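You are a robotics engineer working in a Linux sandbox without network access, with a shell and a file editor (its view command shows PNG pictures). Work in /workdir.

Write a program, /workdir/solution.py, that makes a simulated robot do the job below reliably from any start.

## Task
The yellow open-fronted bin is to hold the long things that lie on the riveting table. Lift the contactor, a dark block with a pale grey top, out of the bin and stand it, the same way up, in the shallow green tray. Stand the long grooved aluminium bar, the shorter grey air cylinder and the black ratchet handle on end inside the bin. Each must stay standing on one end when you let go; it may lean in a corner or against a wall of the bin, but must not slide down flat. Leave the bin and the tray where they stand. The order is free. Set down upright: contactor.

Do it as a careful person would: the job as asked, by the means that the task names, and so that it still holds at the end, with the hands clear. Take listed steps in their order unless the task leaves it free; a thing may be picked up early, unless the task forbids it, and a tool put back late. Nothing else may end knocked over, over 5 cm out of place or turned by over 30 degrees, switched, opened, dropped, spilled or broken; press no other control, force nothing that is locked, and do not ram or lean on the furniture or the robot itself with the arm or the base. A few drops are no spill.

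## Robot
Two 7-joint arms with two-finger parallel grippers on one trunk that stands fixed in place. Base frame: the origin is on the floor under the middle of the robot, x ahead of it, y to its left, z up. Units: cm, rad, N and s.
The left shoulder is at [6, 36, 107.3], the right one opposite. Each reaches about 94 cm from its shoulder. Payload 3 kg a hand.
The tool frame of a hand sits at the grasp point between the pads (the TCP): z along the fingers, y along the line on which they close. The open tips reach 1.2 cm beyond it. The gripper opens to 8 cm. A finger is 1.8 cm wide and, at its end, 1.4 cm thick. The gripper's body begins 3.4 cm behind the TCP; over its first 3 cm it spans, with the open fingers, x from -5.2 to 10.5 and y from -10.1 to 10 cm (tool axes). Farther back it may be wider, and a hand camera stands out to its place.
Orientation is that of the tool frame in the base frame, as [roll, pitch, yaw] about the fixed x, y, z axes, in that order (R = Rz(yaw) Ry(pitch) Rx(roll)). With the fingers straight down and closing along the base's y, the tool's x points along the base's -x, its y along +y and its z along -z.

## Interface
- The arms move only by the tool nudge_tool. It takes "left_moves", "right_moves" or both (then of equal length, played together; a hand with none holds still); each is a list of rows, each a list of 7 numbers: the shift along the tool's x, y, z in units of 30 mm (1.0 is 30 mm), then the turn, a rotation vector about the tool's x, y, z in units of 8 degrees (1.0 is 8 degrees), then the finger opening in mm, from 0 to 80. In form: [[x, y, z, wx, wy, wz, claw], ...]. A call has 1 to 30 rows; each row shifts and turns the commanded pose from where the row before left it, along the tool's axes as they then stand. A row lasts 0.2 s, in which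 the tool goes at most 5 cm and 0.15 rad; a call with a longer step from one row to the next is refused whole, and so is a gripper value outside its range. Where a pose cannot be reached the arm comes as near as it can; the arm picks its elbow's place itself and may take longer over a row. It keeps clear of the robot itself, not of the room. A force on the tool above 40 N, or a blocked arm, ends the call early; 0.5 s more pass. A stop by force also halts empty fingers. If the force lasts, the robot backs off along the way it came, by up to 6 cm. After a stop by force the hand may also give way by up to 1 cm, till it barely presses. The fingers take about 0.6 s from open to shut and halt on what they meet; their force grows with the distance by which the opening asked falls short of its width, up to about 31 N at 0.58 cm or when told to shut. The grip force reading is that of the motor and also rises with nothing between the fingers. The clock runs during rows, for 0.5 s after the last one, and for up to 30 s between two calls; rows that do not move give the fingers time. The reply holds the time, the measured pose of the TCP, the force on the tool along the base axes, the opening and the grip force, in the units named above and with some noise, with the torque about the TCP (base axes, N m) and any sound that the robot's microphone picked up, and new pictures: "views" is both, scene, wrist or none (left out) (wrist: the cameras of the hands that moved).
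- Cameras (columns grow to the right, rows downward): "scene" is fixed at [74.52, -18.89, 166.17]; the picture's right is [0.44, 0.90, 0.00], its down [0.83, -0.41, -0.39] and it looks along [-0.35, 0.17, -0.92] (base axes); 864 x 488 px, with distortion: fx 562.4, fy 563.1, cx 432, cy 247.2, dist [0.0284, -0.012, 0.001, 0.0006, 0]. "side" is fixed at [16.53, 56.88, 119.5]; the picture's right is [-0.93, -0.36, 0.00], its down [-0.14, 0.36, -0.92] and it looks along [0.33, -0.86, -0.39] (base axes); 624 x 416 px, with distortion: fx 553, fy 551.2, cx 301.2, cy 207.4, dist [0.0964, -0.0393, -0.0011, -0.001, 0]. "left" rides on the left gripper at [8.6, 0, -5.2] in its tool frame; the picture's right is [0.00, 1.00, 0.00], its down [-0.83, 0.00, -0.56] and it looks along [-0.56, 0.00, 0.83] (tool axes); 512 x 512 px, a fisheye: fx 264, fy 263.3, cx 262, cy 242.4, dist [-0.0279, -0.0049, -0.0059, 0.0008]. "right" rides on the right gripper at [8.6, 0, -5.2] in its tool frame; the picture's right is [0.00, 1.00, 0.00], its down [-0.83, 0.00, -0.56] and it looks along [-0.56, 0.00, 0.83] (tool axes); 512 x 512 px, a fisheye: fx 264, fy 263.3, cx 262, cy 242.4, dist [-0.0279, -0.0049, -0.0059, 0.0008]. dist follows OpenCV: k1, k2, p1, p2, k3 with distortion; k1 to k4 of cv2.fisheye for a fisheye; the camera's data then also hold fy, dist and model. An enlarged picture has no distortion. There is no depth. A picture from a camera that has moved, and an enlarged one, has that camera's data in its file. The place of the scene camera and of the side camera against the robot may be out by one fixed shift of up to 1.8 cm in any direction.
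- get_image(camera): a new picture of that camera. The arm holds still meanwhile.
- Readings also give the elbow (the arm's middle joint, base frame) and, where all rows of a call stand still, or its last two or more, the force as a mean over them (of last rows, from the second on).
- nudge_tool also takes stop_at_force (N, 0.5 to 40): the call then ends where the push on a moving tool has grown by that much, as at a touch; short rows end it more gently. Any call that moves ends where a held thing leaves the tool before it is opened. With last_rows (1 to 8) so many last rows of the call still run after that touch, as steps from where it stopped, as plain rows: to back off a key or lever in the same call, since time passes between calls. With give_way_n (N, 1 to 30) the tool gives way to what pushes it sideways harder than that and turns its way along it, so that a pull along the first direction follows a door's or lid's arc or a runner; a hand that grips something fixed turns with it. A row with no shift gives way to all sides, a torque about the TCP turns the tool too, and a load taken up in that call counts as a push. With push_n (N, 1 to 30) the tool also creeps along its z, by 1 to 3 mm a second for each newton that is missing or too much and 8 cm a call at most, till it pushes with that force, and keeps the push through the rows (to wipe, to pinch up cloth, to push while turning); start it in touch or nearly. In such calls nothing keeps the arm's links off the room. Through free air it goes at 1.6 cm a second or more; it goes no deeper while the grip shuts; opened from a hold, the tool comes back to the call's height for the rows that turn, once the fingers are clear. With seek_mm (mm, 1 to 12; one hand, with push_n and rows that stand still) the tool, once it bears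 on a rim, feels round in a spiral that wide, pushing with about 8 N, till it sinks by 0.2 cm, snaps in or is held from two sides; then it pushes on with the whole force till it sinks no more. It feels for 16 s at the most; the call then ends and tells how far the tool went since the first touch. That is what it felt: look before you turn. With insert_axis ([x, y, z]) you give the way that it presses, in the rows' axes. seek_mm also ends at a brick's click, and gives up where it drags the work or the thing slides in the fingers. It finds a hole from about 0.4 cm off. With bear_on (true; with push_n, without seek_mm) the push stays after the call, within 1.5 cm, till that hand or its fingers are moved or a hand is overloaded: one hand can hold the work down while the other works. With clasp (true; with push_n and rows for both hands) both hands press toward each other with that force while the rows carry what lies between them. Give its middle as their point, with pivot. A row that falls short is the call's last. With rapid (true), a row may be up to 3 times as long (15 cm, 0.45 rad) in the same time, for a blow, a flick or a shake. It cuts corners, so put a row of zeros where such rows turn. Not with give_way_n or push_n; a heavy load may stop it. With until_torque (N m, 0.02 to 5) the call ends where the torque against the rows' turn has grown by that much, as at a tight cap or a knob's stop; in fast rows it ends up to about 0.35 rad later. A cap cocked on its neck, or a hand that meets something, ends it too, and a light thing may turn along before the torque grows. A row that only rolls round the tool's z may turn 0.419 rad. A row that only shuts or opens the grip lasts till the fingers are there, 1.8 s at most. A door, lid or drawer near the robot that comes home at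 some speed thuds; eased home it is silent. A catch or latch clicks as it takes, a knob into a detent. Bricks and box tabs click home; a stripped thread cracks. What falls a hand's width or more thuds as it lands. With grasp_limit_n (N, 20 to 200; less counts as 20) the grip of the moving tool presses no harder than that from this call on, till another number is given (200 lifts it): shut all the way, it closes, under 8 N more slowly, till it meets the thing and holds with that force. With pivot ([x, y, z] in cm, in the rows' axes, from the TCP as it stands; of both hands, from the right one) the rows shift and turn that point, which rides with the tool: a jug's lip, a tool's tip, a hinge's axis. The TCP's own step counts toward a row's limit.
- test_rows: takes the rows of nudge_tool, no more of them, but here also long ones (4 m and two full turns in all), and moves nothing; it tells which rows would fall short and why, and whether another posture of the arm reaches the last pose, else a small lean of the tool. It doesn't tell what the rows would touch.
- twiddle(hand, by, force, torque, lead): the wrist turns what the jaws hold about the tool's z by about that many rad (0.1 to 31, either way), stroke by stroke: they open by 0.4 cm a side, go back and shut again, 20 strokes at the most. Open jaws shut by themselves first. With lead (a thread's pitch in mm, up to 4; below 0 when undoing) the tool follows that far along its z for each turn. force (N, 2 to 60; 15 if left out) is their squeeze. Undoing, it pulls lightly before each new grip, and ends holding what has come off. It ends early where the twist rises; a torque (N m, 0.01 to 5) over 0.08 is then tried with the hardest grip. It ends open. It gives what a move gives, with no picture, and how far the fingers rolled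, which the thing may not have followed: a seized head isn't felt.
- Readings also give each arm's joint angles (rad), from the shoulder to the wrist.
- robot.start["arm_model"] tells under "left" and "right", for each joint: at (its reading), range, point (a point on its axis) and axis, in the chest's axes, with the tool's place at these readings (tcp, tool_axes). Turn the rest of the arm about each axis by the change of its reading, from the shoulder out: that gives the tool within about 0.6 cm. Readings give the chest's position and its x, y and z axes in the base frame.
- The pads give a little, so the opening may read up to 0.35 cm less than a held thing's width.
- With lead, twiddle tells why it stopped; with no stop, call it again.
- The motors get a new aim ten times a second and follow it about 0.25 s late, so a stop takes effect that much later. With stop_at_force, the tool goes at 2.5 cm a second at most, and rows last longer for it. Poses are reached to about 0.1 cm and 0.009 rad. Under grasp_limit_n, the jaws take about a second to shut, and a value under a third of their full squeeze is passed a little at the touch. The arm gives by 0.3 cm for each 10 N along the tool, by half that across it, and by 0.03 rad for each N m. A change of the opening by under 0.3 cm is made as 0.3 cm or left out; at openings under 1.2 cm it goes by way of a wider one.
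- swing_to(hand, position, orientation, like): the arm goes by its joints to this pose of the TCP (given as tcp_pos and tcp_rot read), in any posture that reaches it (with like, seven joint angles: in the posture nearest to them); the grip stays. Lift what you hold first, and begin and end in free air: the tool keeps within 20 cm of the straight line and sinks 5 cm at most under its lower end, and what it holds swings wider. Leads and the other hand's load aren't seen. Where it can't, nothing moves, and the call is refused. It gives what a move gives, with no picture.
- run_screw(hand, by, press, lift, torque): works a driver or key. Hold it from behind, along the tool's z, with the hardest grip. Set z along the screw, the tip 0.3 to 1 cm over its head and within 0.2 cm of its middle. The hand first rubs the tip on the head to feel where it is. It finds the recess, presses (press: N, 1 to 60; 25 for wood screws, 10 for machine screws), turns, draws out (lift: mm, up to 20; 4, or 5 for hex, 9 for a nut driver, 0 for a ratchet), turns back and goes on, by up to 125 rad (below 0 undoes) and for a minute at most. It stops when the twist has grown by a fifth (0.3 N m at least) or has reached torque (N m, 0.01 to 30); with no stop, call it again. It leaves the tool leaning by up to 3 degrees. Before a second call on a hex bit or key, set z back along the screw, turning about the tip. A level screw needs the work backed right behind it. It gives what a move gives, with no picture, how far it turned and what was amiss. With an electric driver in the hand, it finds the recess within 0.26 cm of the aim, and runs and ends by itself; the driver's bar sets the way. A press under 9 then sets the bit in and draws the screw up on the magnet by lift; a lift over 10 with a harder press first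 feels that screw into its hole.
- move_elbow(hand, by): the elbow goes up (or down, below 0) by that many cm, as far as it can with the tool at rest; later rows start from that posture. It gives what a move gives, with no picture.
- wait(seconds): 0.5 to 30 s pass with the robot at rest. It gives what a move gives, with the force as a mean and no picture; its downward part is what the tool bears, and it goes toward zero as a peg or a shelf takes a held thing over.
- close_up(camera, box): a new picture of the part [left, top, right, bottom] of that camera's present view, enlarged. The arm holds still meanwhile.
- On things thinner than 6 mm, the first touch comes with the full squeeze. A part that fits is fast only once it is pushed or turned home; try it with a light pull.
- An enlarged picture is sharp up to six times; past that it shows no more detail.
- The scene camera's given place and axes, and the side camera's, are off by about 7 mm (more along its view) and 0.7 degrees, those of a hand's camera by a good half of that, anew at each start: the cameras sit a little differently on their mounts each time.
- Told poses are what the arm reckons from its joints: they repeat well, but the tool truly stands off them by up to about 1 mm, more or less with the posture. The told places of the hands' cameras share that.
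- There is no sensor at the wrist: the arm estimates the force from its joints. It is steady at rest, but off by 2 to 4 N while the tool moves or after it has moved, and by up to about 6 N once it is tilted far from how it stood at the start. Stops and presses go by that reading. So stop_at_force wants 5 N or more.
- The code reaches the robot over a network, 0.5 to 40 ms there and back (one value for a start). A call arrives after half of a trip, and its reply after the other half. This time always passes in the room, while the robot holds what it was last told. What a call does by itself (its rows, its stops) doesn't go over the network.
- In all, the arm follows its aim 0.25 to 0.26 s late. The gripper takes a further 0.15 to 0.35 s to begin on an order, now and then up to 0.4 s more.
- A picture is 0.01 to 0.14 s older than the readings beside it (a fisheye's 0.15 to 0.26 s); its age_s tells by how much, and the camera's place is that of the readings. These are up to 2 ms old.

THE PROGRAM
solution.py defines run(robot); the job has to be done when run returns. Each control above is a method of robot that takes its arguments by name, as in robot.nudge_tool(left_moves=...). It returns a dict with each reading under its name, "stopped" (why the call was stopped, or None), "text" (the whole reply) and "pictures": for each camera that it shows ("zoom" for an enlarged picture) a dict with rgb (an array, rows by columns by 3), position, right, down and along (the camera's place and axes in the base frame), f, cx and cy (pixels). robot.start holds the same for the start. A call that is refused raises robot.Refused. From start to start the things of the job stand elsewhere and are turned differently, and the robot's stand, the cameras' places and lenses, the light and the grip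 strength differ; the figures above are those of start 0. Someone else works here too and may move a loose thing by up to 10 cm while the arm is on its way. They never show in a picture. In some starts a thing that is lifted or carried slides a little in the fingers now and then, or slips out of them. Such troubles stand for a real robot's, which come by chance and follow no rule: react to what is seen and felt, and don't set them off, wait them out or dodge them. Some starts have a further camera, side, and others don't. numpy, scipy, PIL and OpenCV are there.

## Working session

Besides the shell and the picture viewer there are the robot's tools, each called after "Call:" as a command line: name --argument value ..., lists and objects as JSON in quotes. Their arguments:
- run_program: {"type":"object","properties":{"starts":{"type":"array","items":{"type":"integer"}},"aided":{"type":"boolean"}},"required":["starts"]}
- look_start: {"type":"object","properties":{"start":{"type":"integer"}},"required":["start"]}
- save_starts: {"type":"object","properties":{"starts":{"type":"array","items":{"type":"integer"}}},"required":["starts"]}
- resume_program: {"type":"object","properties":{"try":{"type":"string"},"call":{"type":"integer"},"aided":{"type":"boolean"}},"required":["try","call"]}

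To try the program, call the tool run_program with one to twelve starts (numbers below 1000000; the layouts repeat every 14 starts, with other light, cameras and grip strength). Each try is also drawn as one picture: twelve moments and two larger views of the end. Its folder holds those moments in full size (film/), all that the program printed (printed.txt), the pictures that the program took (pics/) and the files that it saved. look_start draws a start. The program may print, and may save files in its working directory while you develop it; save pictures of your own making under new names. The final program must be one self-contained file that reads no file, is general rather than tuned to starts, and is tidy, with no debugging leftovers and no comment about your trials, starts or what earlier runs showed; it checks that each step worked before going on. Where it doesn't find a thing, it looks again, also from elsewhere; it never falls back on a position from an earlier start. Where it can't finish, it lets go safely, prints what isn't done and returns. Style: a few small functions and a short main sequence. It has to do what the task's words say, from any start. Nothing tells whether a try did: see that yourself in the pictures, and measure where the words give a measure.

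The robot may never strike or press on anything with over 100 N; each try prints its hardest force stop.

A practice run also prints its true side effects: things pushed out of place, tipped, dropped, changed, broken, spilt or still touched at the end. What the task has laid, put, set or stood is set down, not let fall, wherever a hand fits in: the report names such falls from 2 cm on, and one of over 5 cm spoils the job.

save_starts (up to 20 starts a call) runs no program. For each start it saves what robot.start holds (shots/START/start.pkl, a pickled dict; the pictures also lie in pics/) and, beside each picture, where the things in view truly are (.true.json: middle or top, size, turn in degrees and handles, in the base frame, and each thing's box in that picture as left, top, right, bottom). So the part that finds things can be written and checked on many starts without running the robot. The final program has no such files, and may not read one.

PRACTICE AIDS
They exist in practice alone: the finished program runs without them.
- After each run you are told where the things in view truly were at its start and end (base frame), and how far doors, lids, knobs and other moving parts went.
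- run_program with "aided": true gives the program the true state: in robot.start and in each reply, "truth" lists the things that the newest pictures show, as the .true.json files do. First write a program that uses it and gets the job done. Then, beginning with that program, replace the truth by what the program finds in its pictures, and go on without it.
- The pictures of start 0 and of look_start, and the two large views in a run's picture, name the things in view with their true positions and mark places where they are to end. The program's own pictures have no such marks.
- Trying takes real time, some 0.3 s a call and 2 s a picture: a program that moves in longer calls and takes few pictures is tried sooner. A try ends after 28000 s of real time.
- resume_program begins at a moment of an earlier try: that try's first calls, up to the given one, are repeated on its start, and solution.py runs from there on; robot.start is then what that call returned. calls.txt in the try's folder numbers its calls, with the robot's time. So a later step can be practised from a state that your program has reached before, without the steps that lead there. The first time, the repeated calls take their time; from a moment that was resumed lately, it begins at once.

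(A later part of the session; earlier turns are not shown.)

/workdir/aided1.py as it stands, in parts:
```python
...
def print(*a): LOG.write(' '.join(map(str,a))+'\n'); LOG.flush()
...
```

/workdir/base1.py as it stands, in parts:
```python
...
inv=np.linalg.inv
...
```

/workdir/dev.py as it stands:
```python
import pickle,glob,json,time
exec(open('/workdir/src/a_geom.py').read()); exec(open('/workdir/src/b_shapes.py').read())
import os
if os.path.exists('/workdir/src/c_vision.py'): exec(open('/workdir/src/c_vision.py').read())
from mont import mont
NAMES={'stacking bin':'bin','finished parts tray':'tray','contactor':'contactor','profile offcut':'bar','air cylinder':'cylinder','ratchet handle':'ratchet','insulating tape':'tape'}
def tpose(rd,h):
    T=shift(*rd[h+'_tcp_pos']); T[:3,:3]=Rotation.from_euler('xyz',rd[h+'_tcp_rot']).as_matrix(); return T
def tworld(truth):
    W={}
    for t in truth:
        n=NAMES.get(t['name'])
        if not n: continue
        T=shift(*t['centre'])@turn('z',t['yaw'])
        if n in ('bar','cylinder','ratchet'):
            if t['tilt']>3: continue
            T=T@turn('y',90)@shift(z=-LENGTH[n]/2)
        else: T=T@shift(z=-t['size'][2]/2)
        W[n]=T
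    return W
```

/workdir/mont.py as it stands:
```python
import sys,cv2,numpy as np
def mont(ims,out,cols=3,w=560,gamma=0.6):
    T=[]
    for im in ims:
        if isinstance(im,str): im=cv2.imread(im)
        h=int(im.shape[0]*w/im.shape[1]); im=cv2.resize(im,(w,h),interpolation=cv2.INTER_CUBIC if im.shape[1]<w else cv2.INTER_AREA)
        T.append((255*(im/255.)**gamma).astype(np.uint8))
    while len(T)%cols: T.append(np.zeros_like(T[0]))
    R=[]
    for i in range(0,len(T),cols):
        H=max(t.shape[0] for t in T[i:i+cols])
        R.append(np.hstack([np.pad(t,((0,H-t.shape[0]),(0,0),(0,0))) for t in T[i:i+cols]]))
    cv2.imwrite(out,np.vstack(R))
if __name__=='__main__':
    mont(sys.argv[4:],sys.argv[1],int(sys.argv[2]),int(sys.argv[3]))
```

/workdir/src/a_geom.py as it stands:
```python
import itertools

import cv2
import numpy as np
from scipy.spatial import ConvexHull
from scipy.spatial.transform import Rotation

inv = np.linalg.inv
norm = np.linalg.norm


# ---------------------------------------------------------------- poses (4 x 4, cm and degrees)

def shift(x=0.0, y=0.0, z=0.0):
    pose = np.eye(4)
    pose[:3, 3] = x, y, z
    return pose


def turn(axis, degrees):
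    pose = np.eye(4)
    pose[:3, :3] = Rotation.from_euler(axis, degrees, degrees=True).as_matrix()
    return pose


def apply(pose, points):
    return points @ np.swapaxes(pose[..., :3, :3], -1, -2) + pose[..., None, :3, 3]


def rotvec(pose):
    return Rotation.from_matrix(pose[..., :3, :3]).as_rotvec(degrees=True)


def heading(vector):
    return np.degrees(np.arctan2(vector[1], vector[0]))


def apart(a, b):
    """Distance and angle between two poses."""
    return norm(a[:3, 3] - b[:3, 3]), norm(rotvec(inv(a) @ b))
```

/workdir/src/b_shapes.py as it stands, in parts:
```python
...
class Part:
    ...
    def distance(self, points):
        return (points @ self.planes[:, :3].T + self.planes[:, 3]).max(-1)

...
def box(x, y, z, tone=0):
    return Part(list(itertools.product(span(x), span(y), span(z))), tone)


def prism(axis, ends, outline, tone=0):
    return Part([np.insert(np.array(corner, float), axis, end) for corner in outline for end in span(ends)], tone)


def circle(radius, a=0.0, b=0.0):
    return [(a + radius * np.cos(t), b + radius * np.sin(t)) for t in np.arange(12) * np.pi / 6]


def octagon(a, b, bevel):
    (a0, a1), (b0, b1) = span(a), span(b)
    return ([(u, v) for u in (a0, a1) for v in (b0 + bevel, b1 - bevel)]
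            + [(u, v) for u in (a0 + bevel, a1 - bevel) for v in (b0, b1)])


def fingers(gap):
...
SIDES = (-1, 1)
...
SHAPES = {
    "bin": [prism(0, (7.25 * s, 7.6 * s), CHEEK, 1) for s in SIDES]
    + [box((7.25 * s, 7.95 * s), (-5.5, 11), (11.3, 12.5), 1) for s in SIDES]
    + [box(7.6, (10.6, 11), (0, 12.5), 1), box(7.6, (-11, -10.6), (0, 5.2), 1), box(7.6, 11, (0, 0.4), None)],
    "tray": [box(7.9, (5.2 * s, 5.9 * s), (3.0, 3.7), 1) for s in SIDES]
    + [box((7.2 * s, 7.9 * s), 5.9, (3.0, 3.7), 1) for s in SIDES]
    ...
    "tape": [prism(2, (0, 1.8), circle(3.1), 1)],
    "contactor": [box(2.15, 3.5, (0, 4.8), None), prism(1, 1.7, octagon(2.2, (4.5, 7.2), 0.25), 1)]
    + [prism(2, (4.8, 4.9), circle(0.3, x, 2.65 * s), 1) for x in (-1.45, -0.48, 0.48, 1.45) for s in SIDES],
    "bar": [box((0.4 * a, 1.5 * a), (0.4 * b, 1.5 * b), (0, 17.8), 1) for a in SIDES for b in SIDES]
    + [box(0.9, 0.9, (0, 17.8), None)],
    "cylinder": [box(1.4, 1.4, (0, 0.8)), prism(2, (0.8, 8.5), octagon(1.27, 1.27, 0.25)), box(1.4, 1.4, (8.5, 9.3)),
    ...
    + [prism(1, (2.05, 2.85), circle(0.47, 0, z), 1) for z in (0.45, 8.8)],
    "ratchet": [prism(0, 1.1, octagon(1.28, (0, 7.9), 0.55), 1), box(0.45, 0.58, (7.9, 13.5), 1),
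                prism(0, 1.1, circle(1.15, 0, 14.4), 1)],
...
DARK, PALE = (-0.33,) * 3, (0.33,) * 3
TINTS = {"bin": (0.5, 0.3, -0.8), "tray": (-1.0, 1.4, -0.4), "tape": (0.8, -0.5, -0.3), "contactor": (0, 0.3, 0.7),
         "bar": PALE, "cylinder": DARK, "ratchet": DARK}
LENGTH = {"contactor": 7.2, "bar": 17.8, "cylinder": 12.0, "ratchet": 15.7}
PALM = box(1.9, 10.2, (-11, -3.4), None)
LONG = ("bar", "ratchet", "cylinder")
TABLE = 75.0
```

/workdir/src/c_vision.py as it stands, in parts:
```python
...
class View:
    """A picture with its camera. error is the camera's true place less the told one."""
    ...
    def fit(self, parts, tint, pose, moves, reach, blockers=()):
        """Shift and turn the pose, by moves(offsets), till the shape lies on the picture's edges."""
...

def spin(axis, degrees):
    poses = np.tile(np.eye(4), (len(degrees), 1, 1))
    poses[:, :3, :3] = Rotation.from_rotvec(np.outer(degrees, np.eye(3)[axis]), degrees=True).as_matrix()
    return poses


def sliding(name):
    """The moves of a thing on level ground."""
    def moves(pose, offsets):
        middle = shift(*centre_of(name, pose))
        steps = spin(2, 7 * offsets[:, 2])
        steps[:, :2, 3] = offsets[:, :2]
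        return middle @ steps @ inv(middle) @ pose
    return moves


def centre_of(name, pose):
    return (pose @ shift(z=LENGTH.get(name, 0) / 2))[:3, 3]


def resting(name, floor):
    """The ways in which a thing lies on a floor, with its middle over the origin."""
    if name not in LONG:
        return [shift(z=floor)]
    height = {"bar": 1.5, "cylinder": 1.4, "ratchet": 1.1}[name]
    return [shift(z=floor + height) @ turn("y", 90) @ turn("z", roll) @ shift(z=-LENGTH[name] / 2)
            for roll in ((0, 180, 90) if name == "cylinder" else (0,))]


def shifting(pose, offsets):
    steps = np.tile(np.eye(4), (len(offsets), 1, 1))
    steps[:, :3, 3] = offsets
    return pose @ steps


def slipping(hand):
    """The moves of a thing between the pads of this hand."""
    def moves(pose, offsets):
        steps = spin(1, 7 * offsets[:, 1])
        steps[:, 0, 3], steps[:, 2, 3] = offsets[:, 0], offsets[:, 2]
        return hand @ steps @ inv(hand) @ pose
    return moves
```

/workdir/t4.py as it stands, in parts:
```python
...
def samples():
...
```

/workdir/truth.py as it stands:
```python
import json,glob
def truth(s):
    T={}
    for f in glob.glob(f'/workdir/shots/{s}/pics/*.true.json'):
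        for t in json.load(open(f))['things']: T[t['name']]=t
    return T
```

View /workdir/v/a.png

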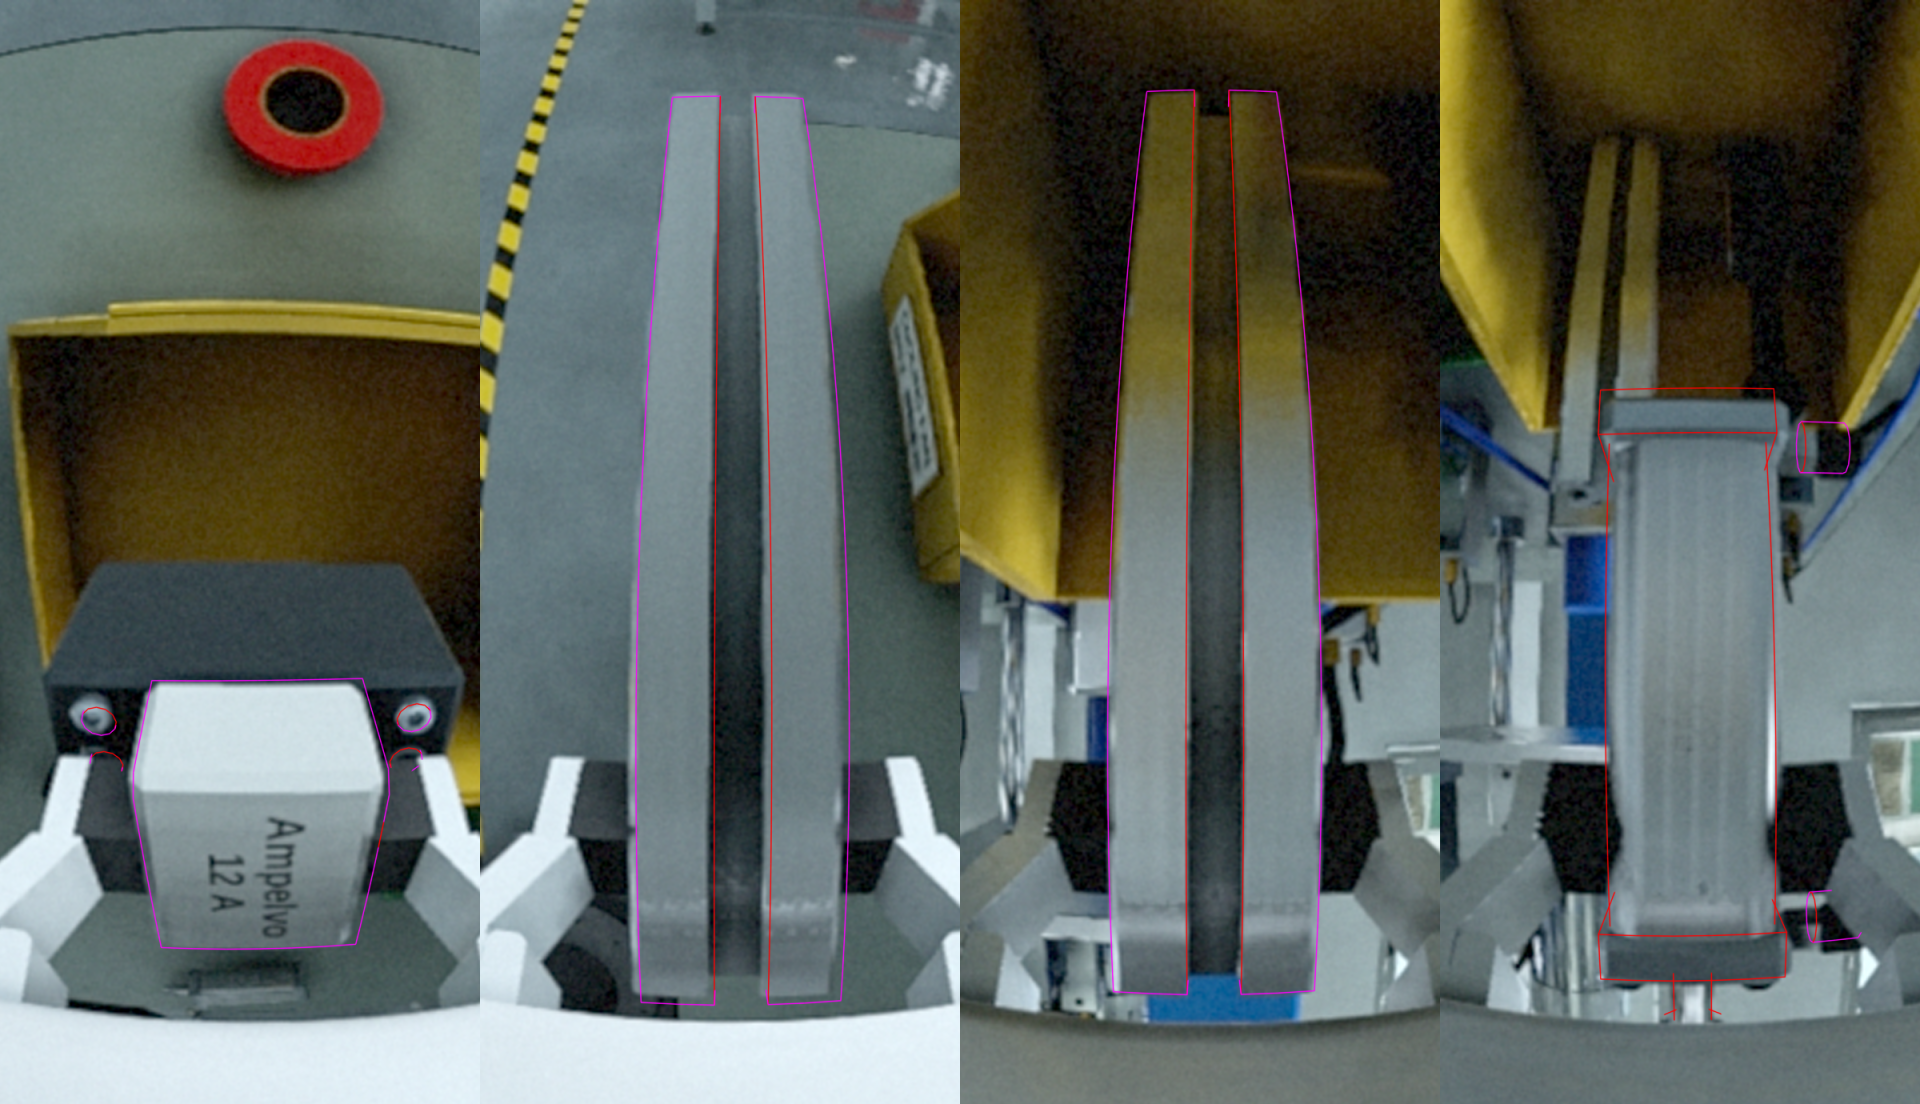

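View /workdir/v/b.png

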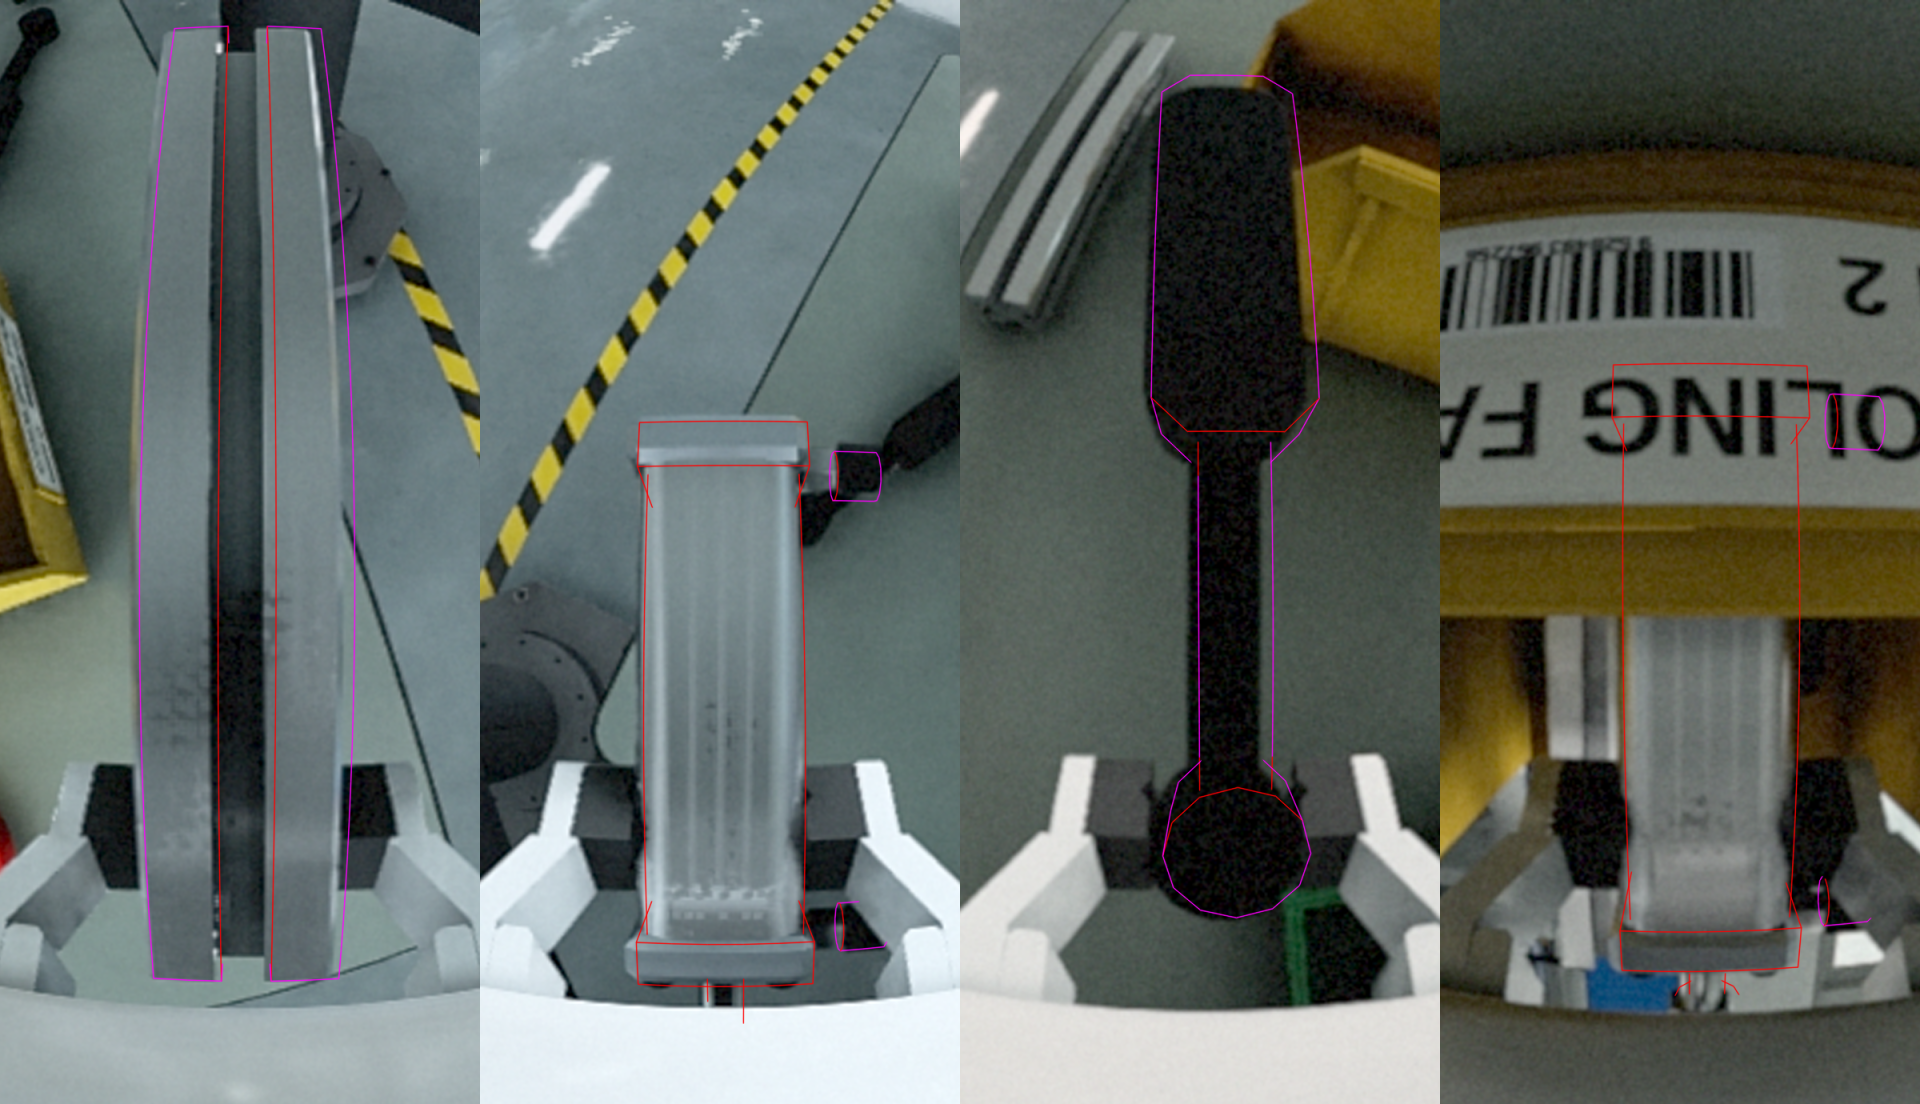

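```bash
cd /workdir && python3 - <<'EOF'
s=open('src/c_vision.py').read()
a=s.index("def slipping(hand)")
s=s[:a]+'''def slipping(hand):
    """The moves of a long thing between the pads of this hand: across, round the pads and lengthwise."""
    def moves(pose, offsets):
        return shifting(hand @ spin(1, 7 * offsets[:, 0]) @ inv(hand) @ pose, offsets * (0, 0.4, 1))
    return moves
'''
open('src/c_vision.py','w').write(s)
s=open('src/b_shapes.py').read()
s=s.replace("box((0.4 * a, 1.5 * a), (0.4 * b, 1.5 * b), (0, 17.8), 1)","box((0.4 * a, 1.5 * a), (0.41 * b, 1.46 * b), (0, 17.8), 1)")
s=s.replace("[box(0.9, 0.9, (0, 17.8), None)]","[box(0.6, 0.6, (0, 17.8))]")
s=s.replace("octagon(1.28, (0, 7.9), 0.55)","octagon(1.28, (0.05, 7.95), 0.55)").replace("box(0.45, 0.58, (7.9, 13.5), 1)","box(0.45, 0.56, (7.9, 13.5), 1)")
s=s.replace("prism(1, 1.7, octagon(2.2, (4.5, 7.2), 0.25), 1)","prism(1, 1.65, octagon(2.2, (4.5, 7.2), 0.25), 1)")
open('src/b_shapes.py','w').write(s)
EOF
cat > t3.py <<'EOF'
from t4 import *
for r,i,n,V,T,held,l in samples():
    if n=='contactor': continue
    W=tworld(l['truth']); B=[(SHAPES['bin'],W['bin'])] if 'bin' in W else []
    o=[]
    for a,s in itertools.product((0,-10,10,-20,-30,-40,-50),(0,-1.5,1.5)):
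        P=slipping(T)(T@held,np.array([[a/7,0,s]]))[0]
        sc,P=V.fit(SHAPES[n],TINTS[n],P,slipping(T),1.0,B)
        H=inv(T)@P; o.append((sc,rotvec(H@inv(held))[1],inv(H)[2,3]-inv(held)[2,3]))
    b=max(o); far=max([x for x in o if abs(x[1]-b[1])>4],default=(0,0,0))
    print(r,i,n[:4],'prior %.2f a%5.1f s%5.2f'%o[0],'| best %.2f a%5.1f s%5.2f'%b,'| next %.2f a%5.1f s%5.2f'%far)
EOF
time python3 t3.py
```

```text
5 13 ratc prior 1.05 a -0.6 s-0.09 | best 1.06 a -0.6 s-0.06 | next 0.55 a -5.2 s-0.10
5 14 ratc prior 1.59 a -1.4 s 0.06 | best 1.62 a -1.4 s 0.05 | next 0.65 a-20.8 s 0.00
5 15 ratc prior 1.24 a -1.3 s-0.08 | best 1.25 a -1.4 s-0.06 | next 0.74 a-35.1 s-0.08
5 16 ratc prior 1.04 a -1.1 s-0.08 | best 1.04 a -0.8 s-0.08 | next 0.73 a -5.2 s-0.06
5 22 bar prior 1.72 a -0.0 s 0.11 | best 1.74 a  0.2 s 0.09 | next 1.05 a -5.2 s 0.07
5 23 bar prior 1.55 a  0.0 s 0.17 | best 1.60 a  0.0 s 0.16 | next 1.00 a -5.2 s 0.15
5 24 bar prior 1.35 a -0.0 s 0.01 | best 1.40 a  0.0 s 0.02 | next 0.89 a -5.2 s-0.97
5 25 bar prior 1.41 a  0.1 s-0.06 | best 1.48 a  0.0 s-0.06 | next 0.85 a -5.2 s-0.88
5 31 cyli prior 0.98 a  3.9 s-0.23 | best 0.99 a  4.4 s-0.25 | next 0.97 a -0.5 s 0.00
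5 32 cyli prior 0.99 a  1.5 s-0.11 | best 1.01 a  1.8 s-0.11 | next 0.75 a -7.5 s 0.50
5 33 cyli prior 0.83 a -0.2 s-0.15 | best 0.86 a  0.7 s-0.19 | next 0.62 a-15.1 s-0.07
5 34 cyli prior 0.86 a -5.9 s-0.11 | best 0.88 a -1.3 s-0.11 | next 0.86 a -6.8 s-0.13
6 13 bar prior 1.37 a  0.6 s-0.17 | best 1.48 a  0.5 s 2.31 | next 0.85 a -5.5 s 2.23
6 14 bar prior 1.12 a -0.0 s-0.05 | best 1.17 a  1.1 s 2.21 | next 0.83 a -5.5 s 2.19
6 15 bar prior 1.29 a  1.4 s-0.59 | best 1.29 a  1.4 s-0.59 | next 0.85 a -7.7 s-0.46
6 16 bar prior 1.44 a  0.0 s-0.05 | best 1.44 a  0.0 s-0.05 | next 0.85 a -5.2 s-1.19
6 22 cyli prior 1.09 a  1.7 s 0.08 | best 1.13 a  0.4 s 0.13 | next 1.08 a  5.9 s-0.08
6 23 cyli prior 1.02 a  1.7 s 0.08 | best 1.03 a  1.5 s 0.08 | next 0.89 a -6.6 s 0.58
6 24 cyli prior 1.06 a -0.7 s-0.04 | best 1.06 a -0.7 s-0.04 | next 0.59 a-10.1 s 0.65
6 25 cyli prior 0.97 a -5.9 s-0.00 | best 1.04 a-24.2 s-1.53 | next 0.97 a -5.9 s-0.00
8 13 ratc prior 0.60 a  3.5 s-0.14 | best 0.63 a -0.2 s-0.07 | next 0.43 a-52.7 s 0.54
8 14 ratc prior 1.48 a -1.6 s-0.05 | best 1.49 a -1.6 s-0.05 | next 0.61 a-16.5 s 0.24
8 15 ratc prior 1.30 a -1.1 s-0.11 | best 1.31 a -1.1 s-0.12 | next 0.94 a -5.2 s-0.10
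8 16 ratc prior 0.97 a  0.3 s-0.17 | best 0.99 a  0.3 s-0.16 | next 0.80 a -5.2 s-0.11
8 22 bar prior 1.58 a  0.3 s-0.08 | best 1.65 a  0.0 s-0.06 | next 0.98 a -5.2 s-0.08
8 28 bar prior 1.57 a  0.3 s-0.05 | best 1.70 a  2.1 s-0.80 | next 0.98 a -5.2 s-1.28
8 29 bar prior 1.44 a -0.0 s 0.00 | best 1.47 a  0.0 s 0.02 | next 0.97 a -5.2 s-0.70
8 30 bar prior 1.19 a  0.3 s-0.03 | best 1.24 a  0.5 s-0.06 | next 0.85 a -5.2 s-0.79
8 31 bar prior 1.40 a  0.3 s-0.08 | best 1.46 a  0.3 s-0.06 | next 0.82 a -5.2 s-0.48
8 37 cyli prior 1.02 a  2.1 s 0.04 | best 1.03 a  2.4 s 0.03 | next 0.85 a -5.2 s 0.12
8 38 cyli prior 1.07 a  0.7 s 0.11 | best 1.11 a  1.0 s 0.10 | next 0.78 a-19.2 s 0.08
8 39 cyli prior 0.87 a  0.2 s-0.05 | best 0.91 a  0.4 s-0.05 | next 0.69 a -5.2 s 0.07
8 40 cyli prior 0.79 a -9.6 s 0.05 | best 0.96 a-13.4 s-1.65 | next 0.79 a -9.1 s 0.05
real	0m35.454s
user	0m35.355s
sys	0m0.284s
```

```bash
cd /workdir && python3 - <<'EOF'
s=open('src/c_vision.py').read()
a=s.index("def spin(axis"); b=s.index("def sliding")
s=s[:a]+s[b:]
a=s.index("def sliding")
s=s[:a]+'''def shifting(pose, offsets):
    steps = np.tile(np.eye(4), (len(offsets), 1, 1))
    steps[:, :3, 3] = offsets
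    return pose @ steps


def sliding(name):
    """The moves of a thing on level ground."""
    def moves(pose, offsets):
        middle = shift(*centre_of(name, pose))
        return shifting(middle, offsets * (1, 1, 0)) @ spin((0, 0, 1), 7 * offsets[:, 2]) @ inv(middle) @ pose
    return moves


def slipping(hand):
    """The moves of a long thing between the pads of this hand: round the pads, across and lengthwise."""
    def moves(pose, offsets):
        turned = spin((0, 1, 0), 7 * offsets[:, 0]) @ inv(hand) @ pose
        return hand @ shifting(np.eye(4), offsets * (0, 0.4, 0)) @ shifting(turned, offsets * (0, 0, 1))
    return moves
'''
open('src/c_vision.py','w').write(s)
s=open('src/b_shapes.py').read()
s=s.replace("PALM = box(1.9, 10.2","PALM = box(2.2, 10.2")
s+='''

def centre_of(name, pose):
    return (pose @ shift(z=LENGTH.get(name, 0) / 2))[:3, 3]


def resting(name, floor):
    """The ways in which a thing lies on a floor, with its middle over the origin."""
    if name not in LONG:
        return [shift(z=floor)]
    height = {"bar": 1.5, "cylinder": 1.4, "ratchet": 1.1}[name]
    return [shift(z=floor + height) @ turn("y", 90) @ turn("z", roll) @ shift(z=-LENGTH[name] / 2)
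            for roll in ((0, 180, 90) if name == "cylinder" else (0,))]
'''
open('src/b_shapes.py','w').write(s)
s=open('src/a_geom.py').read()
s=s.replace('''def apply(pose''','''def spin(axis, degrees):
    """One turn about the axis for each of the angles."""
    poses = np.tile(np.eye(4), (len(degrees), 1, 1))
    poses[:, :3, :3] = Rotation.from_rotvec(np.outer(degrees, axis), degrees=True).as_matrix()
    return poses


def apply(pose''').replace("import itertools\n","import itertools\nfrom collections import namedtuple\n")
open('src/a_geom.py','w').write(s)
EOF
cat > src/d_arm.py <<'EOF'


# ---------------------------------------------------------------- the arms

class Trouble(Exception):
    """A step did not go as it should."""


def stance(position, course, tilt):
    """A hand with its fingers closing level: the camera is opposite the course, and rises with the tilt."""
    return shift(*position) @ turn("z", course) @ turn("y", 180 + tilt)


def course_of(hand):
    return heading(hand[:3, 1]) - 90


def raised(pose, height):
    return shift(z=height - pose[2, 3]) @ pose


def between(start, end, pivot=(0, 0, 0), step=3.0, long_way=False):
    """Hand poses after start, up to end, that take the pivot along a straight line."""
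    yaw = (course_of(end) - course_of(start) + 180) % 360 - 180
    yaw -= 360 * np.sign(yaw) * long_way
    tilt = rotvec(inv(start) @ turn("z", -yaw) @ end)
    a, b = apply(start, np.array(pivot)), apply(end, np.array(pivot))
    angle = np.hypot(yaw, norm(tilt))
    count = int(max((norm(b - a) + np.radians(angle) * norm(pivot)) / step, angle / 6.5)) + 1
    share = np.arange(1, count + 1) / count
    poses = spin((0, 0, yaw), share) @ start @ spin(tilt, share)
    poses[:, :3, 3] = a + share[:, None] * (b - a) - poses[:, :3, :3] @ pivot
    return poses


class Arm:
    """One arm: its readings, its geometry and its moves."""

    def __init__(self, robot, side):
        self.robot, self.side, self.model = robot, side, robot.start["arm_model"][side]
        self.sign = 1 if side == "left" else -1
        self.low, self.high = np.transpose(self.model["range"])
        self.chest = shift(*robot.start["chest position"])
        self.chest[:3, :3] = np.transpose(robot.start["chest axes"])
        self.tool = shift(*self.model["tcp"])
        self.tool[:3, :3] = np.transpose(self.model["tool_axes"])
        self.read(robot.start)
        self.camera_error = np.zeros(3)
        self.home = self.reach(self.joints[None], stance((33, 52 * self.sign, 108), 30 * self.sign, 0), 40)[0][0]

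    def read(self, reply):
        self.pose = shift(*reply[self.side + "_tcp_pos"])
        self.pose[:3, :3] = Rotation.from_euler("xyz", reply[self.side + "_tcp_rot"]).as_matrix()
        self.joints = np.array(reply[self.side + "_joint angles"])
        self.gap = reply[self.side + "_finger_gap"]
        return reply["stopped"]

    def chain(self, postures):
        """The hand's pose and the joints' points and axes in each posture."""
        frame, points, axes = np.tile(self.chest, (len(postures), 1, 1)), [], []
        for point, axis, angle in zip(self.model["point"], self.model["axis"], (postures - self.model["at"]).T):
            frame = frame @ shift(*point)
            points.append(frame[:, :3, 3])
            axes.append(frame[:, :3, :3] @ axis)
            frame = frame @ spin(axis, np.degrees(angle)) @ inv(shift(*point))
        return frame @ self.tool, np.stack(points, 1), np.stack(axes, 1)

    def reach(self, postures, target, rounds):
        """Bring each posture to the target with the least turning, as the arm does. Also tells which got there."""
        for _ in range(rounds):
            hand, points, axes = self.chain(postures)
            miss = np.c_[(target - hand)[:, :3, 3] / 50, np.radians(rotvec(target @ inv(hand)))]
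            effect = np.concatenate([np.cross(axes, hand[:, None, :3, 3] - points) / 50, axes], 2)
            step = (effect @ np.linalg.solve(effect.swapaxes(1, 2) @ effect + 1e-3 * np.eye(6), miss[..., None]))[..., 0]
            postures = np.clip(postures + step / (norm(step, axis=1, keepdims=True) / 0.5).clip(1), self.low, self.high)
        return postures, norm(miss, axis=1) < 0.02

    def postures(self, target):
        """A spread of postures with the hand at the target."""
        spread = np.random.default_rng(0).uniform(-1, 1, (40, 7)) * (1.2, 0.5, 1.4, 0.5, 1.2, 0.7, 2.8)
        postures, there = self.reach(spread + (0, 0.2, 0, 1.9, 0, 1.0, -0.8), target, 25)
        return postures[there]

    def links(self, postures):
        """Middles of balls that cover the forearm and the wrist."""
        hand, points, _ = self.chain(postures)
        behind = apply(hand, np.array([(0, 0, -16), (0, 0, -22)]))
        return np.concatenate([behind, np.linspace(points[:, 3], points[:, 4], 5, axis=1)], 1)

    def follow(self, postures, path, room):
        """Where each posture ends along the path, and how hard the way is for it (infinite where it fails)."""
        trail, strain = [], np.zeros(len(postures))
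        for pose in path:
            postures, there = self.reach(postures, pose, 2)
            slack = np.minimum(postures - self.low, self.high - postures).min(1).clip(None, postures[:, 3] - 0.45)
            strain = np.maximum(strain, np.where(there & (slack > 0.08), 0.3 / slack.clip(0.01), np.inf))
            trail.append(postures)
            if np.isinf(strain).all():
                return postures, strain
        balls = self.links(np.concatenate(trail))
        free = room(balls).reshape(len(path), len(postures), -1).min((0, 2)) - 7
        return postures, np.where(free > 0, strain + 0.3 * (4 - free).clip(0), np.inf)

    def play(self, path, gap, **options):
        """Move through the poses. Returns why the arm stopped, if it did."""
        for first in range(0, len(path), 30):
            poses = np.concatenate([[self.pose], path[first:first + 30]])
            steps = inv(poses[:-1]) @ poses[1:]
            rows = np.c_[steps[:, :3, 3] / 3, rotvec(steps) / 8, np.full(len(steps), 10 * min(gap, 8))]
            stopped = self.read(self.robot.nudge_tool(**{self.side + "_moves": rows.tolist()}, **options))
            if stopped:
                return stopped
            if not near(self.pose, poses[-1], 0.8, 2):
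                return "the arm fell short"

    def move(self, target, gap, step=3.0, **options):
        stopped = self.play(between(self.pose, target, step=step), gap, **options)
        if stopped:
            raise Trouble(stopped)

    def grip(self, gap):
        self.play([self.pose] * 3, gap)

    def swing(self, posture):
        """Turn the joints to the posture, in stages short enough to stay on the straight way."""
        stages = int(np.ceil(abs(posture - self.joints).max() / 1.3 - 0.02))
        for like in np.linspace(self.joints, posture, stages + 1)[1:]:
            hand = self.chain(like[None])[0][0]
            angles = Rotation.from_matrix(hand[:3, :3]).as_euler("xyz")
            stopped = self.read(self.robot.swing_to(hand=self.side, position=hand[:3, 3].tolist(),
                                                    orientation=angles.tolist(), like=like.tolist()))
            if stopped:
                raise Trouble(stopped)

    def calibrate(self, picture):
        """Find where the hand's camera truly sits, from the open fingers in its picture."""
        score, seen = View(picture).fit(fingers(self.gap), PALE, self.pose, shifting, 1.3)
        if score > 0.6:
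            self.camera_error = -(inv(self.pose) @ seen)[:3, 3]

    def view(self):
        reply = self.robot.get_image(camera=self.side)
        return View(reply["pictures"][self.side], self.pose[:3, :3] @ self.camera_error,
                    [(fingers(self.gap) + [PALM], self.pose)])
EOF
cat >> src/a_geom.py <<'EOF'


def near(a, b, distance, angle):
    return bool(np.all(np.less(apart(a, b), (distance, angle))))
EOF
cat > src/e_plan.py <<'EOF'


# ---------------------------------------------------------------- planning

Grasp = namedtuple("Grasp", "cost pose foot gap")  # foot: the thing's pose with its z toward the end that goes up
Way = namedtuple("Way", "cost index carry place")
Plan = namedtuple("Plan", "cost arm posture grasp")

HOVER = TABLE + 27
RIVETER = box(60, (17.5, 90), (0, 100))  # in the axes of the bin, behind which it stands
POSTS = ((6, 36, 8), (6, -36, 8), (0, 0, 4))  # the arms' columns and the mast: x, y, radius


def skin(x, y, z):
    """Points a centimetre apart over the faces of a box."""
    lines = [np.linspace(a, b, int(np.ceil(abs(b - a))) + 1) for a, b in map(span, (x, y, z))]
    points = np.stack(np.meshgrid(*lines, indexing="ij"), -1)
    outer = np.ones(points.shape[:3], bool)
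    outer[1:-1, 1:-1, 1:-1] = False
    return points[outer]


HAND = np.vstack([skin(1.9, 10.2, (-3.4, -11)), skin((-5.3, -3.1), 1.6, (-4.6, -8.2)),
                  apply(shift(8.5, 0, -5.6) @ turn("y", -34), skin(1.3, 1.3, (0, -2.6))),
                  np.linspace((2.7, 0, -9), (8, 0, -7), 6), np.c_[circle(4.5), np.full(12, -11)],
                  np.c_[circle(8), np.full(12, -12.5)]])


def hand_points(gap):
    return np.vstack([HAND] + [skin(0.9, (s * gap / 2, s * (gap / 2 + 1.4)), (1.2, -0.6)) for s in SIDES]
                     + [skin(1, (s * (gap / 2 + 0.9), s * (gap / 2 + 2.7)), (-1.8, -3.4)) for s in SIDES])


def thing_points(name):
    return np.concatenate([part.edges[::2, 0] for part in SHAPES[name]])


def room_among(things, without=None):
    """A function that tells how far points keep from the table, the riveter, the robot's posts and the things."""
    def room(points):
        points = points.reshape(-1, 3)
        free = points[:, 2] - TABLE + 0.6
        for x, y, radius in POSTS:
            free = np.minimum(free, np.hypot(points[:, 0] - x, points[:, 1] - y) - radius)
        for name, pose in things.items():
            local = apply(inv(pose), points)
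            if name == "bin":
                free = np.minimum(free, RIVETER.distance(local))
            close = np.flatnonzero(BOUNDS[name].distance(local) < 3)
            if name != without:
                for part in SHAPES[name]:
                    free[close] = np.minimum(free[close], part.distance(local[close]))
        return free
    return room


def end_grasps(name, pose):
    """Slanting grasps by the end that is to be the top, so that a quarter turn of the wrist stands the thing up."""
    along, height = {"bar": (15.6, 1.9), "cylinder": (7.2, 1.95), "ratchet": (12.0, 1.8)}[name]
    for foot in [pose] + [pose @ shift(z=LENGTH[name]) @ turn("x", 180)] * (name == "bar"):
        for tilt in (42, 33, 24):
            position = raised(foot @ shift(z=along), TABLE + height)[:3, 3]
            yield Grasp((42 - tilt) / 15, stance(position, heading(foot[:3, 2]), tilt), foot, 7.0 if name == "cylinder" else 5.5)


def middle_grasps(name, pose):
    """Grasps from above near the balance point, to lay a long thing down elsewhere."""
    position = raised(pose @ shift(z={"bar": 8.9, "cylinder": 4.7, "ratchet": 5.8}[name]), TABLE + 1.8)[:3, 3]
    for flip, tilt in itertools.product((0, 180), (0, -20, 20)):
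        yield Grasp(abs(tilt) / 40, stance(position, heading(pose[:3, 2]) + flip, tilt), pose, 5.5)


def top_grasps(name, pose):
    """Grasps of the contactor by its pale top."""
    for yaw, tilt in itertools.product((0, 180, 90, 270), (5, 2, 10, 18)):
        yield Grasp(abs(tilt - 5) / 20 + yaw % 180 / 60, pose @ stance((0, 0, 6.5), yaw, tilt), pose, 6.0 + yaw % 180 / 90)


def standing(held, spot, course):
    """The hand's pose that has the held thing upright on the spot."""
    level = inv(held)
    return shift(*spot) @ turn("z", course - course_of(level)) @ level


def final_places(name, things, held):
    """Hand poses that put the thing where it belongs, each with its cost."""
    if name == "contactor":
        return [(abs(x) / 5, standing(held, apply(things["tray"], np.array((x, 0, 0.3)))[0], heading(things["tray"][:3, 0]) + yaw))
                for x in (0, -2.5, 2.5) for yaw in range(0, 360, 30)]
    spots = {"bar": ((3.2, 5.6), (-3.2, 5.6)), "ratchet": ((-3.2, 2.0), (3.2, 2.0)), "cylinder": ((0, -5.8),)}[name]
    return [(abs(yaw) / 60, standing(held, apply(things["bin"], np.array((x, y, 0.4)))[0], heading(things["bin"][:3, 1]) + yaw))
            for x, y in spots for yaw in (0, -20, 20, -40, 40, -65, 65)]


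def leaving(place, name):
    """The hand's poses as it draws back from a thing that it has let go of."""
    back = place @ shift(z=-4) if name in LONG else shift(z=4) @ place
    return back, raised(back, HOVER)


def carrying(name, start, held, place, long_way, room):
    """The lowest clear way from start to above the place, and its cost. A lying thing is first raised on its foot."""
    foot, load = start @ held, apply(held, thing_points(name))
    hand = hand_points(4)
    erects = foot[2, 2] < 0.3 < (place @ held)[2, 2] and foot[2, 3] < TABLE + 2.5
    heel = (inv(start) @ raised(foot, TABLE))[:3, 3]
    for angle in (70, 35, 0) if erects else (0,):
        up = shift(z=0.3) @ start @ shift(*heel) @ turn("y", -angle) @ shift(*-heel)
        rise = between(start, up, heel, 2.0)
        if room(apply(rise, hand)).min() < 0.4:
            continue
        for height in TABLE + np.array((7, 10.5, 17.5, 23)):
            top, above = (raised(pose @ held, height) @ inv(held) for pose in (up, place))
            lift, across = between(up, top, step=2.0), between(top, above, held[:3, 3], long_way=long_way)
            upright = np.concatenate([lift, between(above, place)])
            if (room(apply(shift(z=-2.5) @ across, load)).min() > 1.3 and room(apply(across, hand)).min() > 1.3
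                    and room(apply(upright, hand)).min() > 0.35 and room(apply(shift(z=1) @ upright, load)).min() > -0.1):
                return erects * (70 - angle) / 60 + (height - TABLE) / 40 + len(across) / 50, np.concatenate([rise, lift, across])
    return np.inf, None


def best_way(arm, postures, strain, name, start, held, places, room, limit=np.inf):
    """The easiest way, under the limit, on which one of the postures takes the held thing to one of the places."""
    best, hand = None, hand_points(RELEASE[name])
    options = []
    for cost, place in places:
        free = room(apply(np.concatenate([[place], between(place, leaving(place, name)[0])]), hand)).min()
        if free > 0.35 and room(apply(shift(z=2) @ place @ held, thing_points(name))).min() > 1:
            options.append((cost + 1.5 * max(0, 1.5 - free), place))
    for (cost, place), long_way in itertools.product(sorted(options, key=lambda option: option[0]), (False, True)):
        if cost + strain.min() + 1 > limit:
            break
        if long_way and abs((course_of(place) - course_of(start) + 180) % 360 - 180) < 60:
            continue
        extra, carry = carrying(name, start, held, place, long_way, room)
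        if cost + extra + strain.min() < limit:
            back, clear = leaving(place, name)
            path = np.concatenate([carry, between(carry[-1], place), between(place, back), between(back, clear)])
            total = cost + extra + np.maximum(strain, arm.follow(postures, path, room)[1])
            if total.min() < limit:
                best, limit = Way(total.min(), total.argmin(), carry, place), total.min()
    return best


def make_plan(arms, things, name, grasps, places):
    """The easiest choice of grasp, arm and posture from which the thing can be taken to one of its places."""
    room, options, best = room_among(things, name), [], None
    for grasp in grasps:
        free = room(apply(between(raised(grasp.pose, HOVER), grasp.pose), hand_points(grasp.gap))).min()
        options += [(grasp.cost + 1.5 * max(0, 1.2 - free), grasp, arm) for arm in arms if free > 0.35]
    for cost, grasp, arm in sorted(options, key=lambda option: option[0]):
        hover, held = raised(grasp.pose, HOVER), inv(grasp.pose) @ grasp.foot
        postures = arm.postures(hover)
        postures = postures[[swing_is_clear(arm, arm.home, posture, room_among(things)) for posture in postures]]
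        if len(postures):
            low, strain = arm.follow(postures, between(hover, grasp.pose), room)
            able = np.isfinite(strain)
            strain = strain + 0.05 * norm(postures - arm.home, axis=1)
            way = able.any() and best_way(arm, low[able], strain[able], name, grasp.pose, held, places(held), room,
                                          (best.cost if best else np.inf) - cost)
            if way:
                best = Plan(cost + way.cost, arm, postures[able][way.index], grasp)
    return best


def swing_is_clear(arm, start, end, room):
    postures = np.linspace(start, end, 15)
    return room(apply(arm.chain(postures)[0], hand_points(8)[::5])).min() > 2.5 and room(arm.links(postures)).min() > 7.5
EOF
cat >> src/b_shapes.py <<'EOF'


BOUNDS = {name: box(*zip(corners.min(0), corners.max(0)))
          for name, corners in ((name, np.vstack([part.corners for part in parts])) for name, parts in SHAPES.items())}
RELEASE = {"contactor": 5.6, "bar": 5.2, "cylinder": 6.7, "ratchet": 4.6}
EOF
cat > dev.py.new <<'EOF'
import pickle,glob,json,time,os,sys
for _f in sorted(glob.glob('/workdir/src/[a-y]_*.py')): exec(compile(open(_f).read(),_f,'exec'))
EOF
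sed -n '5,$p' dev.py >> dev.py.new && mv dev.py.new dev.py
cat > p1.py <<'EOF'
from dev import *
from truth import truth
class R: pass
def setup(s):
    r=R(); r.start=pickle.load(open(f'shots/{s}/start.pkl','rb')); W=tworld(truth(s).values())
    return [Arm(r,h) for h in ('left','right')],W
if __name__=='__main__':
  for s in map(int,sys.argv[1:]):
    arms,W=setup(s); out=[]
    for n in ('contactor','bar','ratchet','cylinder'):
        t=time.time(); places=lambda held: final_places(n,W,held)
        p=make_plan(arms,W,n,list((top_grasps if n=='contactor' else end_grasps)(n,W[n])),places)
        if p:
            room=room_among(W,n); held=inv(p.grasp.pose)@p.grasp.foot
            low,st=p.arm.follow(p.posture[None],between(raised(p.grasp.pose,HOVER),p.grasp.pose),room)
            w=best_way(p.arm,low,st,n,p.grasp.pose,held,places(held),room); W[n]=w.place@held
            out.append(f'{n[:4]} {p.arm.side[0]} c{p.cost:.1f} g{p.grasp.cost:.1f} h{(w.carry[-1]@held)[2,3]-75:.0f} n{len(w.carry)} {time.time()-t:.0f}s |')
        else: out.append(f'{n[:4]} NONE {time.time()-t:.0f}s |'); del W[n]
    print(s,*out,flush=True)
EOF
export OMP_NUM_THREADS=1 OPENBLAS_NUM_THREADS=1; (timeout 550 python3 p1.py 0 1 2 3 4 5 6 > o1.txt 2>&1 &) ; timeout 550 python3 p1.py 7 8 9 10 11 12 13 > o2.txt 2>&1; sleep 15; cat o1.txt o2.txt
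```

```text
0 cont NONE 1s | bar NONE 1s | ratc NONE 0s | cyli NONE 0s |
1 cont NONE 1s | bar NONE 1s | ratc NONE 0s | cyli NONE 1s |
2 cont NONE 1s | bar NONE 1s | ratc NONE 1s | cyli NONE 0s |
3 cont NONE 1s | bar NONE 1s | ratc NONE 1s | cyli NONE 0s |
4 cont NONE 1s | bar NONE 1s | ratc NONE 1s | cyli NONE 0s |
5 cont NONE 1s | bar NONE 1s | ratc NONE 1s | cyli NONE 0s |
6 cont NONE 1s | bar NONE 0s | ratc NONE 0s | cyli NONE 1s |
7 cont NONE 2s | bar NONE 1s | ratc NONE 1s | cyli NONE 0s |
8 cont NONE 1s | bar NONE 1s | ratc NONE 1s | cyli NONE 1s |
9 cont NONE 1s | bar NONE 0s | ratc NONE 1s | cyli NONE 0s |
10 cont NONE 1s | bar NONE 0s | ratc NONE 0s | cyli NONE 0s |
11 cont NONE 1s | bar NONE 1s | ratc NONE 0s | cyli NONE 0s |
12 cont NONE 1s | bar NONE 1s | ratc NONE 1s | cyli NONE 0s |
13 cont NONE 1s | bar NONE 0s | ratc NONE 0s | cyli NONE 1s |
```

```bash
cd /workdir && python3 - <<'EOF'
s=open('src/e_plan.py').read()
s=s.replace("POSTS = ((6, 36, 8), (6, -36, 8), (0, 0, 4))  # the arms' columns and the mast: x, y, radius","POSTS = ((6, 36, 8, 114), (6, -36, 8, 114), (0, 0, 4, 200))  # the arms' columns and the mast: x, y, radius, top")
s=s.replace("""        for x, y, radius in POSTS:
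            free = np.minimum(free, np.hypot(points[:, 0] - x, points[:, 1] - y) - radius)""","""        for x, y, radius, top in POSTS:
            free = np.minimum(free, np.maximum(np.hypot(points[:, 0] - x, points[:, 1] - y) - radius, points[:, 2] - top))""")
open('src/e_plan.py','w').write(s)
EOF
cat > par.sh <<'EOF'
#!/bin/bash
# par.sh script args... : split args over two processes
export OMP_NUM_THREADS=1 OPENBLAS_NUM_THREADS=1
f=$1; shift; a=("$@"); n=$(( (${#a[@]}+1)/2 ))
timeout 560 python3 $f "${a[@]:0:n}" > o1.txt 2>&1 &
timeout 560 python3 $f "${a[@]:n}" > o2.txt 2>&1
wait; cat o1.txt o2.txt
EOF
chmod +x par.sh; ./par.sh p1.py $(seq 0 13)
```

```text
0 cont l c4.1 g0.1 h18 n21 7s | bar l c2.8 g0.0 h17 n29 3s | ratc NONE 0s | cyli l c3.2 g0.0 h18 n46 1s |
1 cont l c2.1 g0.2 h18 n22 3s | bar l c2.8 g0.0 h18 n29 3s | ratc NONE 0s | cyli l c2.1 g0.0 h18 n35 1s |
2 cont NONE 2s | bar l c2.9 g0.0 h17 n29 2s | ratc NONE 1s | cyli l c4.4 g0.6 h18 n47 1s |
3 cont r c5.7 g0.1 h18 n19 4s | bar r c2.0 g0.0 h18 n37 2s | ratc NONE 1s | cyli NONE 0s |
4 cont l c3.1 g0.1 h18 n22 4s | bar NONE 4s | ratc l c6.2 g0.0 h18 n36 2s | cyli NONE 1s |
5 cont NONE 2s | bar l c1.9 g0.0 h10 n33 1s | ratc l c3.4 g0.0 h18 n33 1s | cyli l c4.9 g1.2 h18 n43 2s |
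6 cont NONE 2s | bar l c1.7 g0.0 h11 n32 1s | ratc NONE 0s | cyli l c3.7 g0.0 h18 n35 1s |
7 cont l c2.0 g0.2 h18 n19 2s | bar l c1.4 g0.0 h10 n33 1s | ratc NONE 1s | cyli l c5.5 g1.2 h18 n51 1s |
8 cont NONE 2s | bar l c3.6 g0.6 h18 n29 3s | ratc NONE 1s | cyli l c3.0 g0.0 h18 n39 1s |
9 cont NONE 1s | bar NONE 0s | ratc l c3.8 g0.0 h18 n29 1s | cyli NONE 1s |
10 cont l c2.6 g0.2 h18 n23 2s | bar NONE 4s | ratc NONE 0s | cyli NONE 0s |
11 cont NONE 2s | bar NONE 3s | ratc NONE 1s | cyli NONE 0s |
12 cont NONE 1s | bar l c1.4 g0.0 h10 n32 1s | ratc NONE 1s | cyli NONE 1s |
13 cont NONE 14s | bar NONE 3s | ratc r c3.4 g0.0 h18 n35 1s | cyli r c2.5 g0.0 h10 n27 1s |
```

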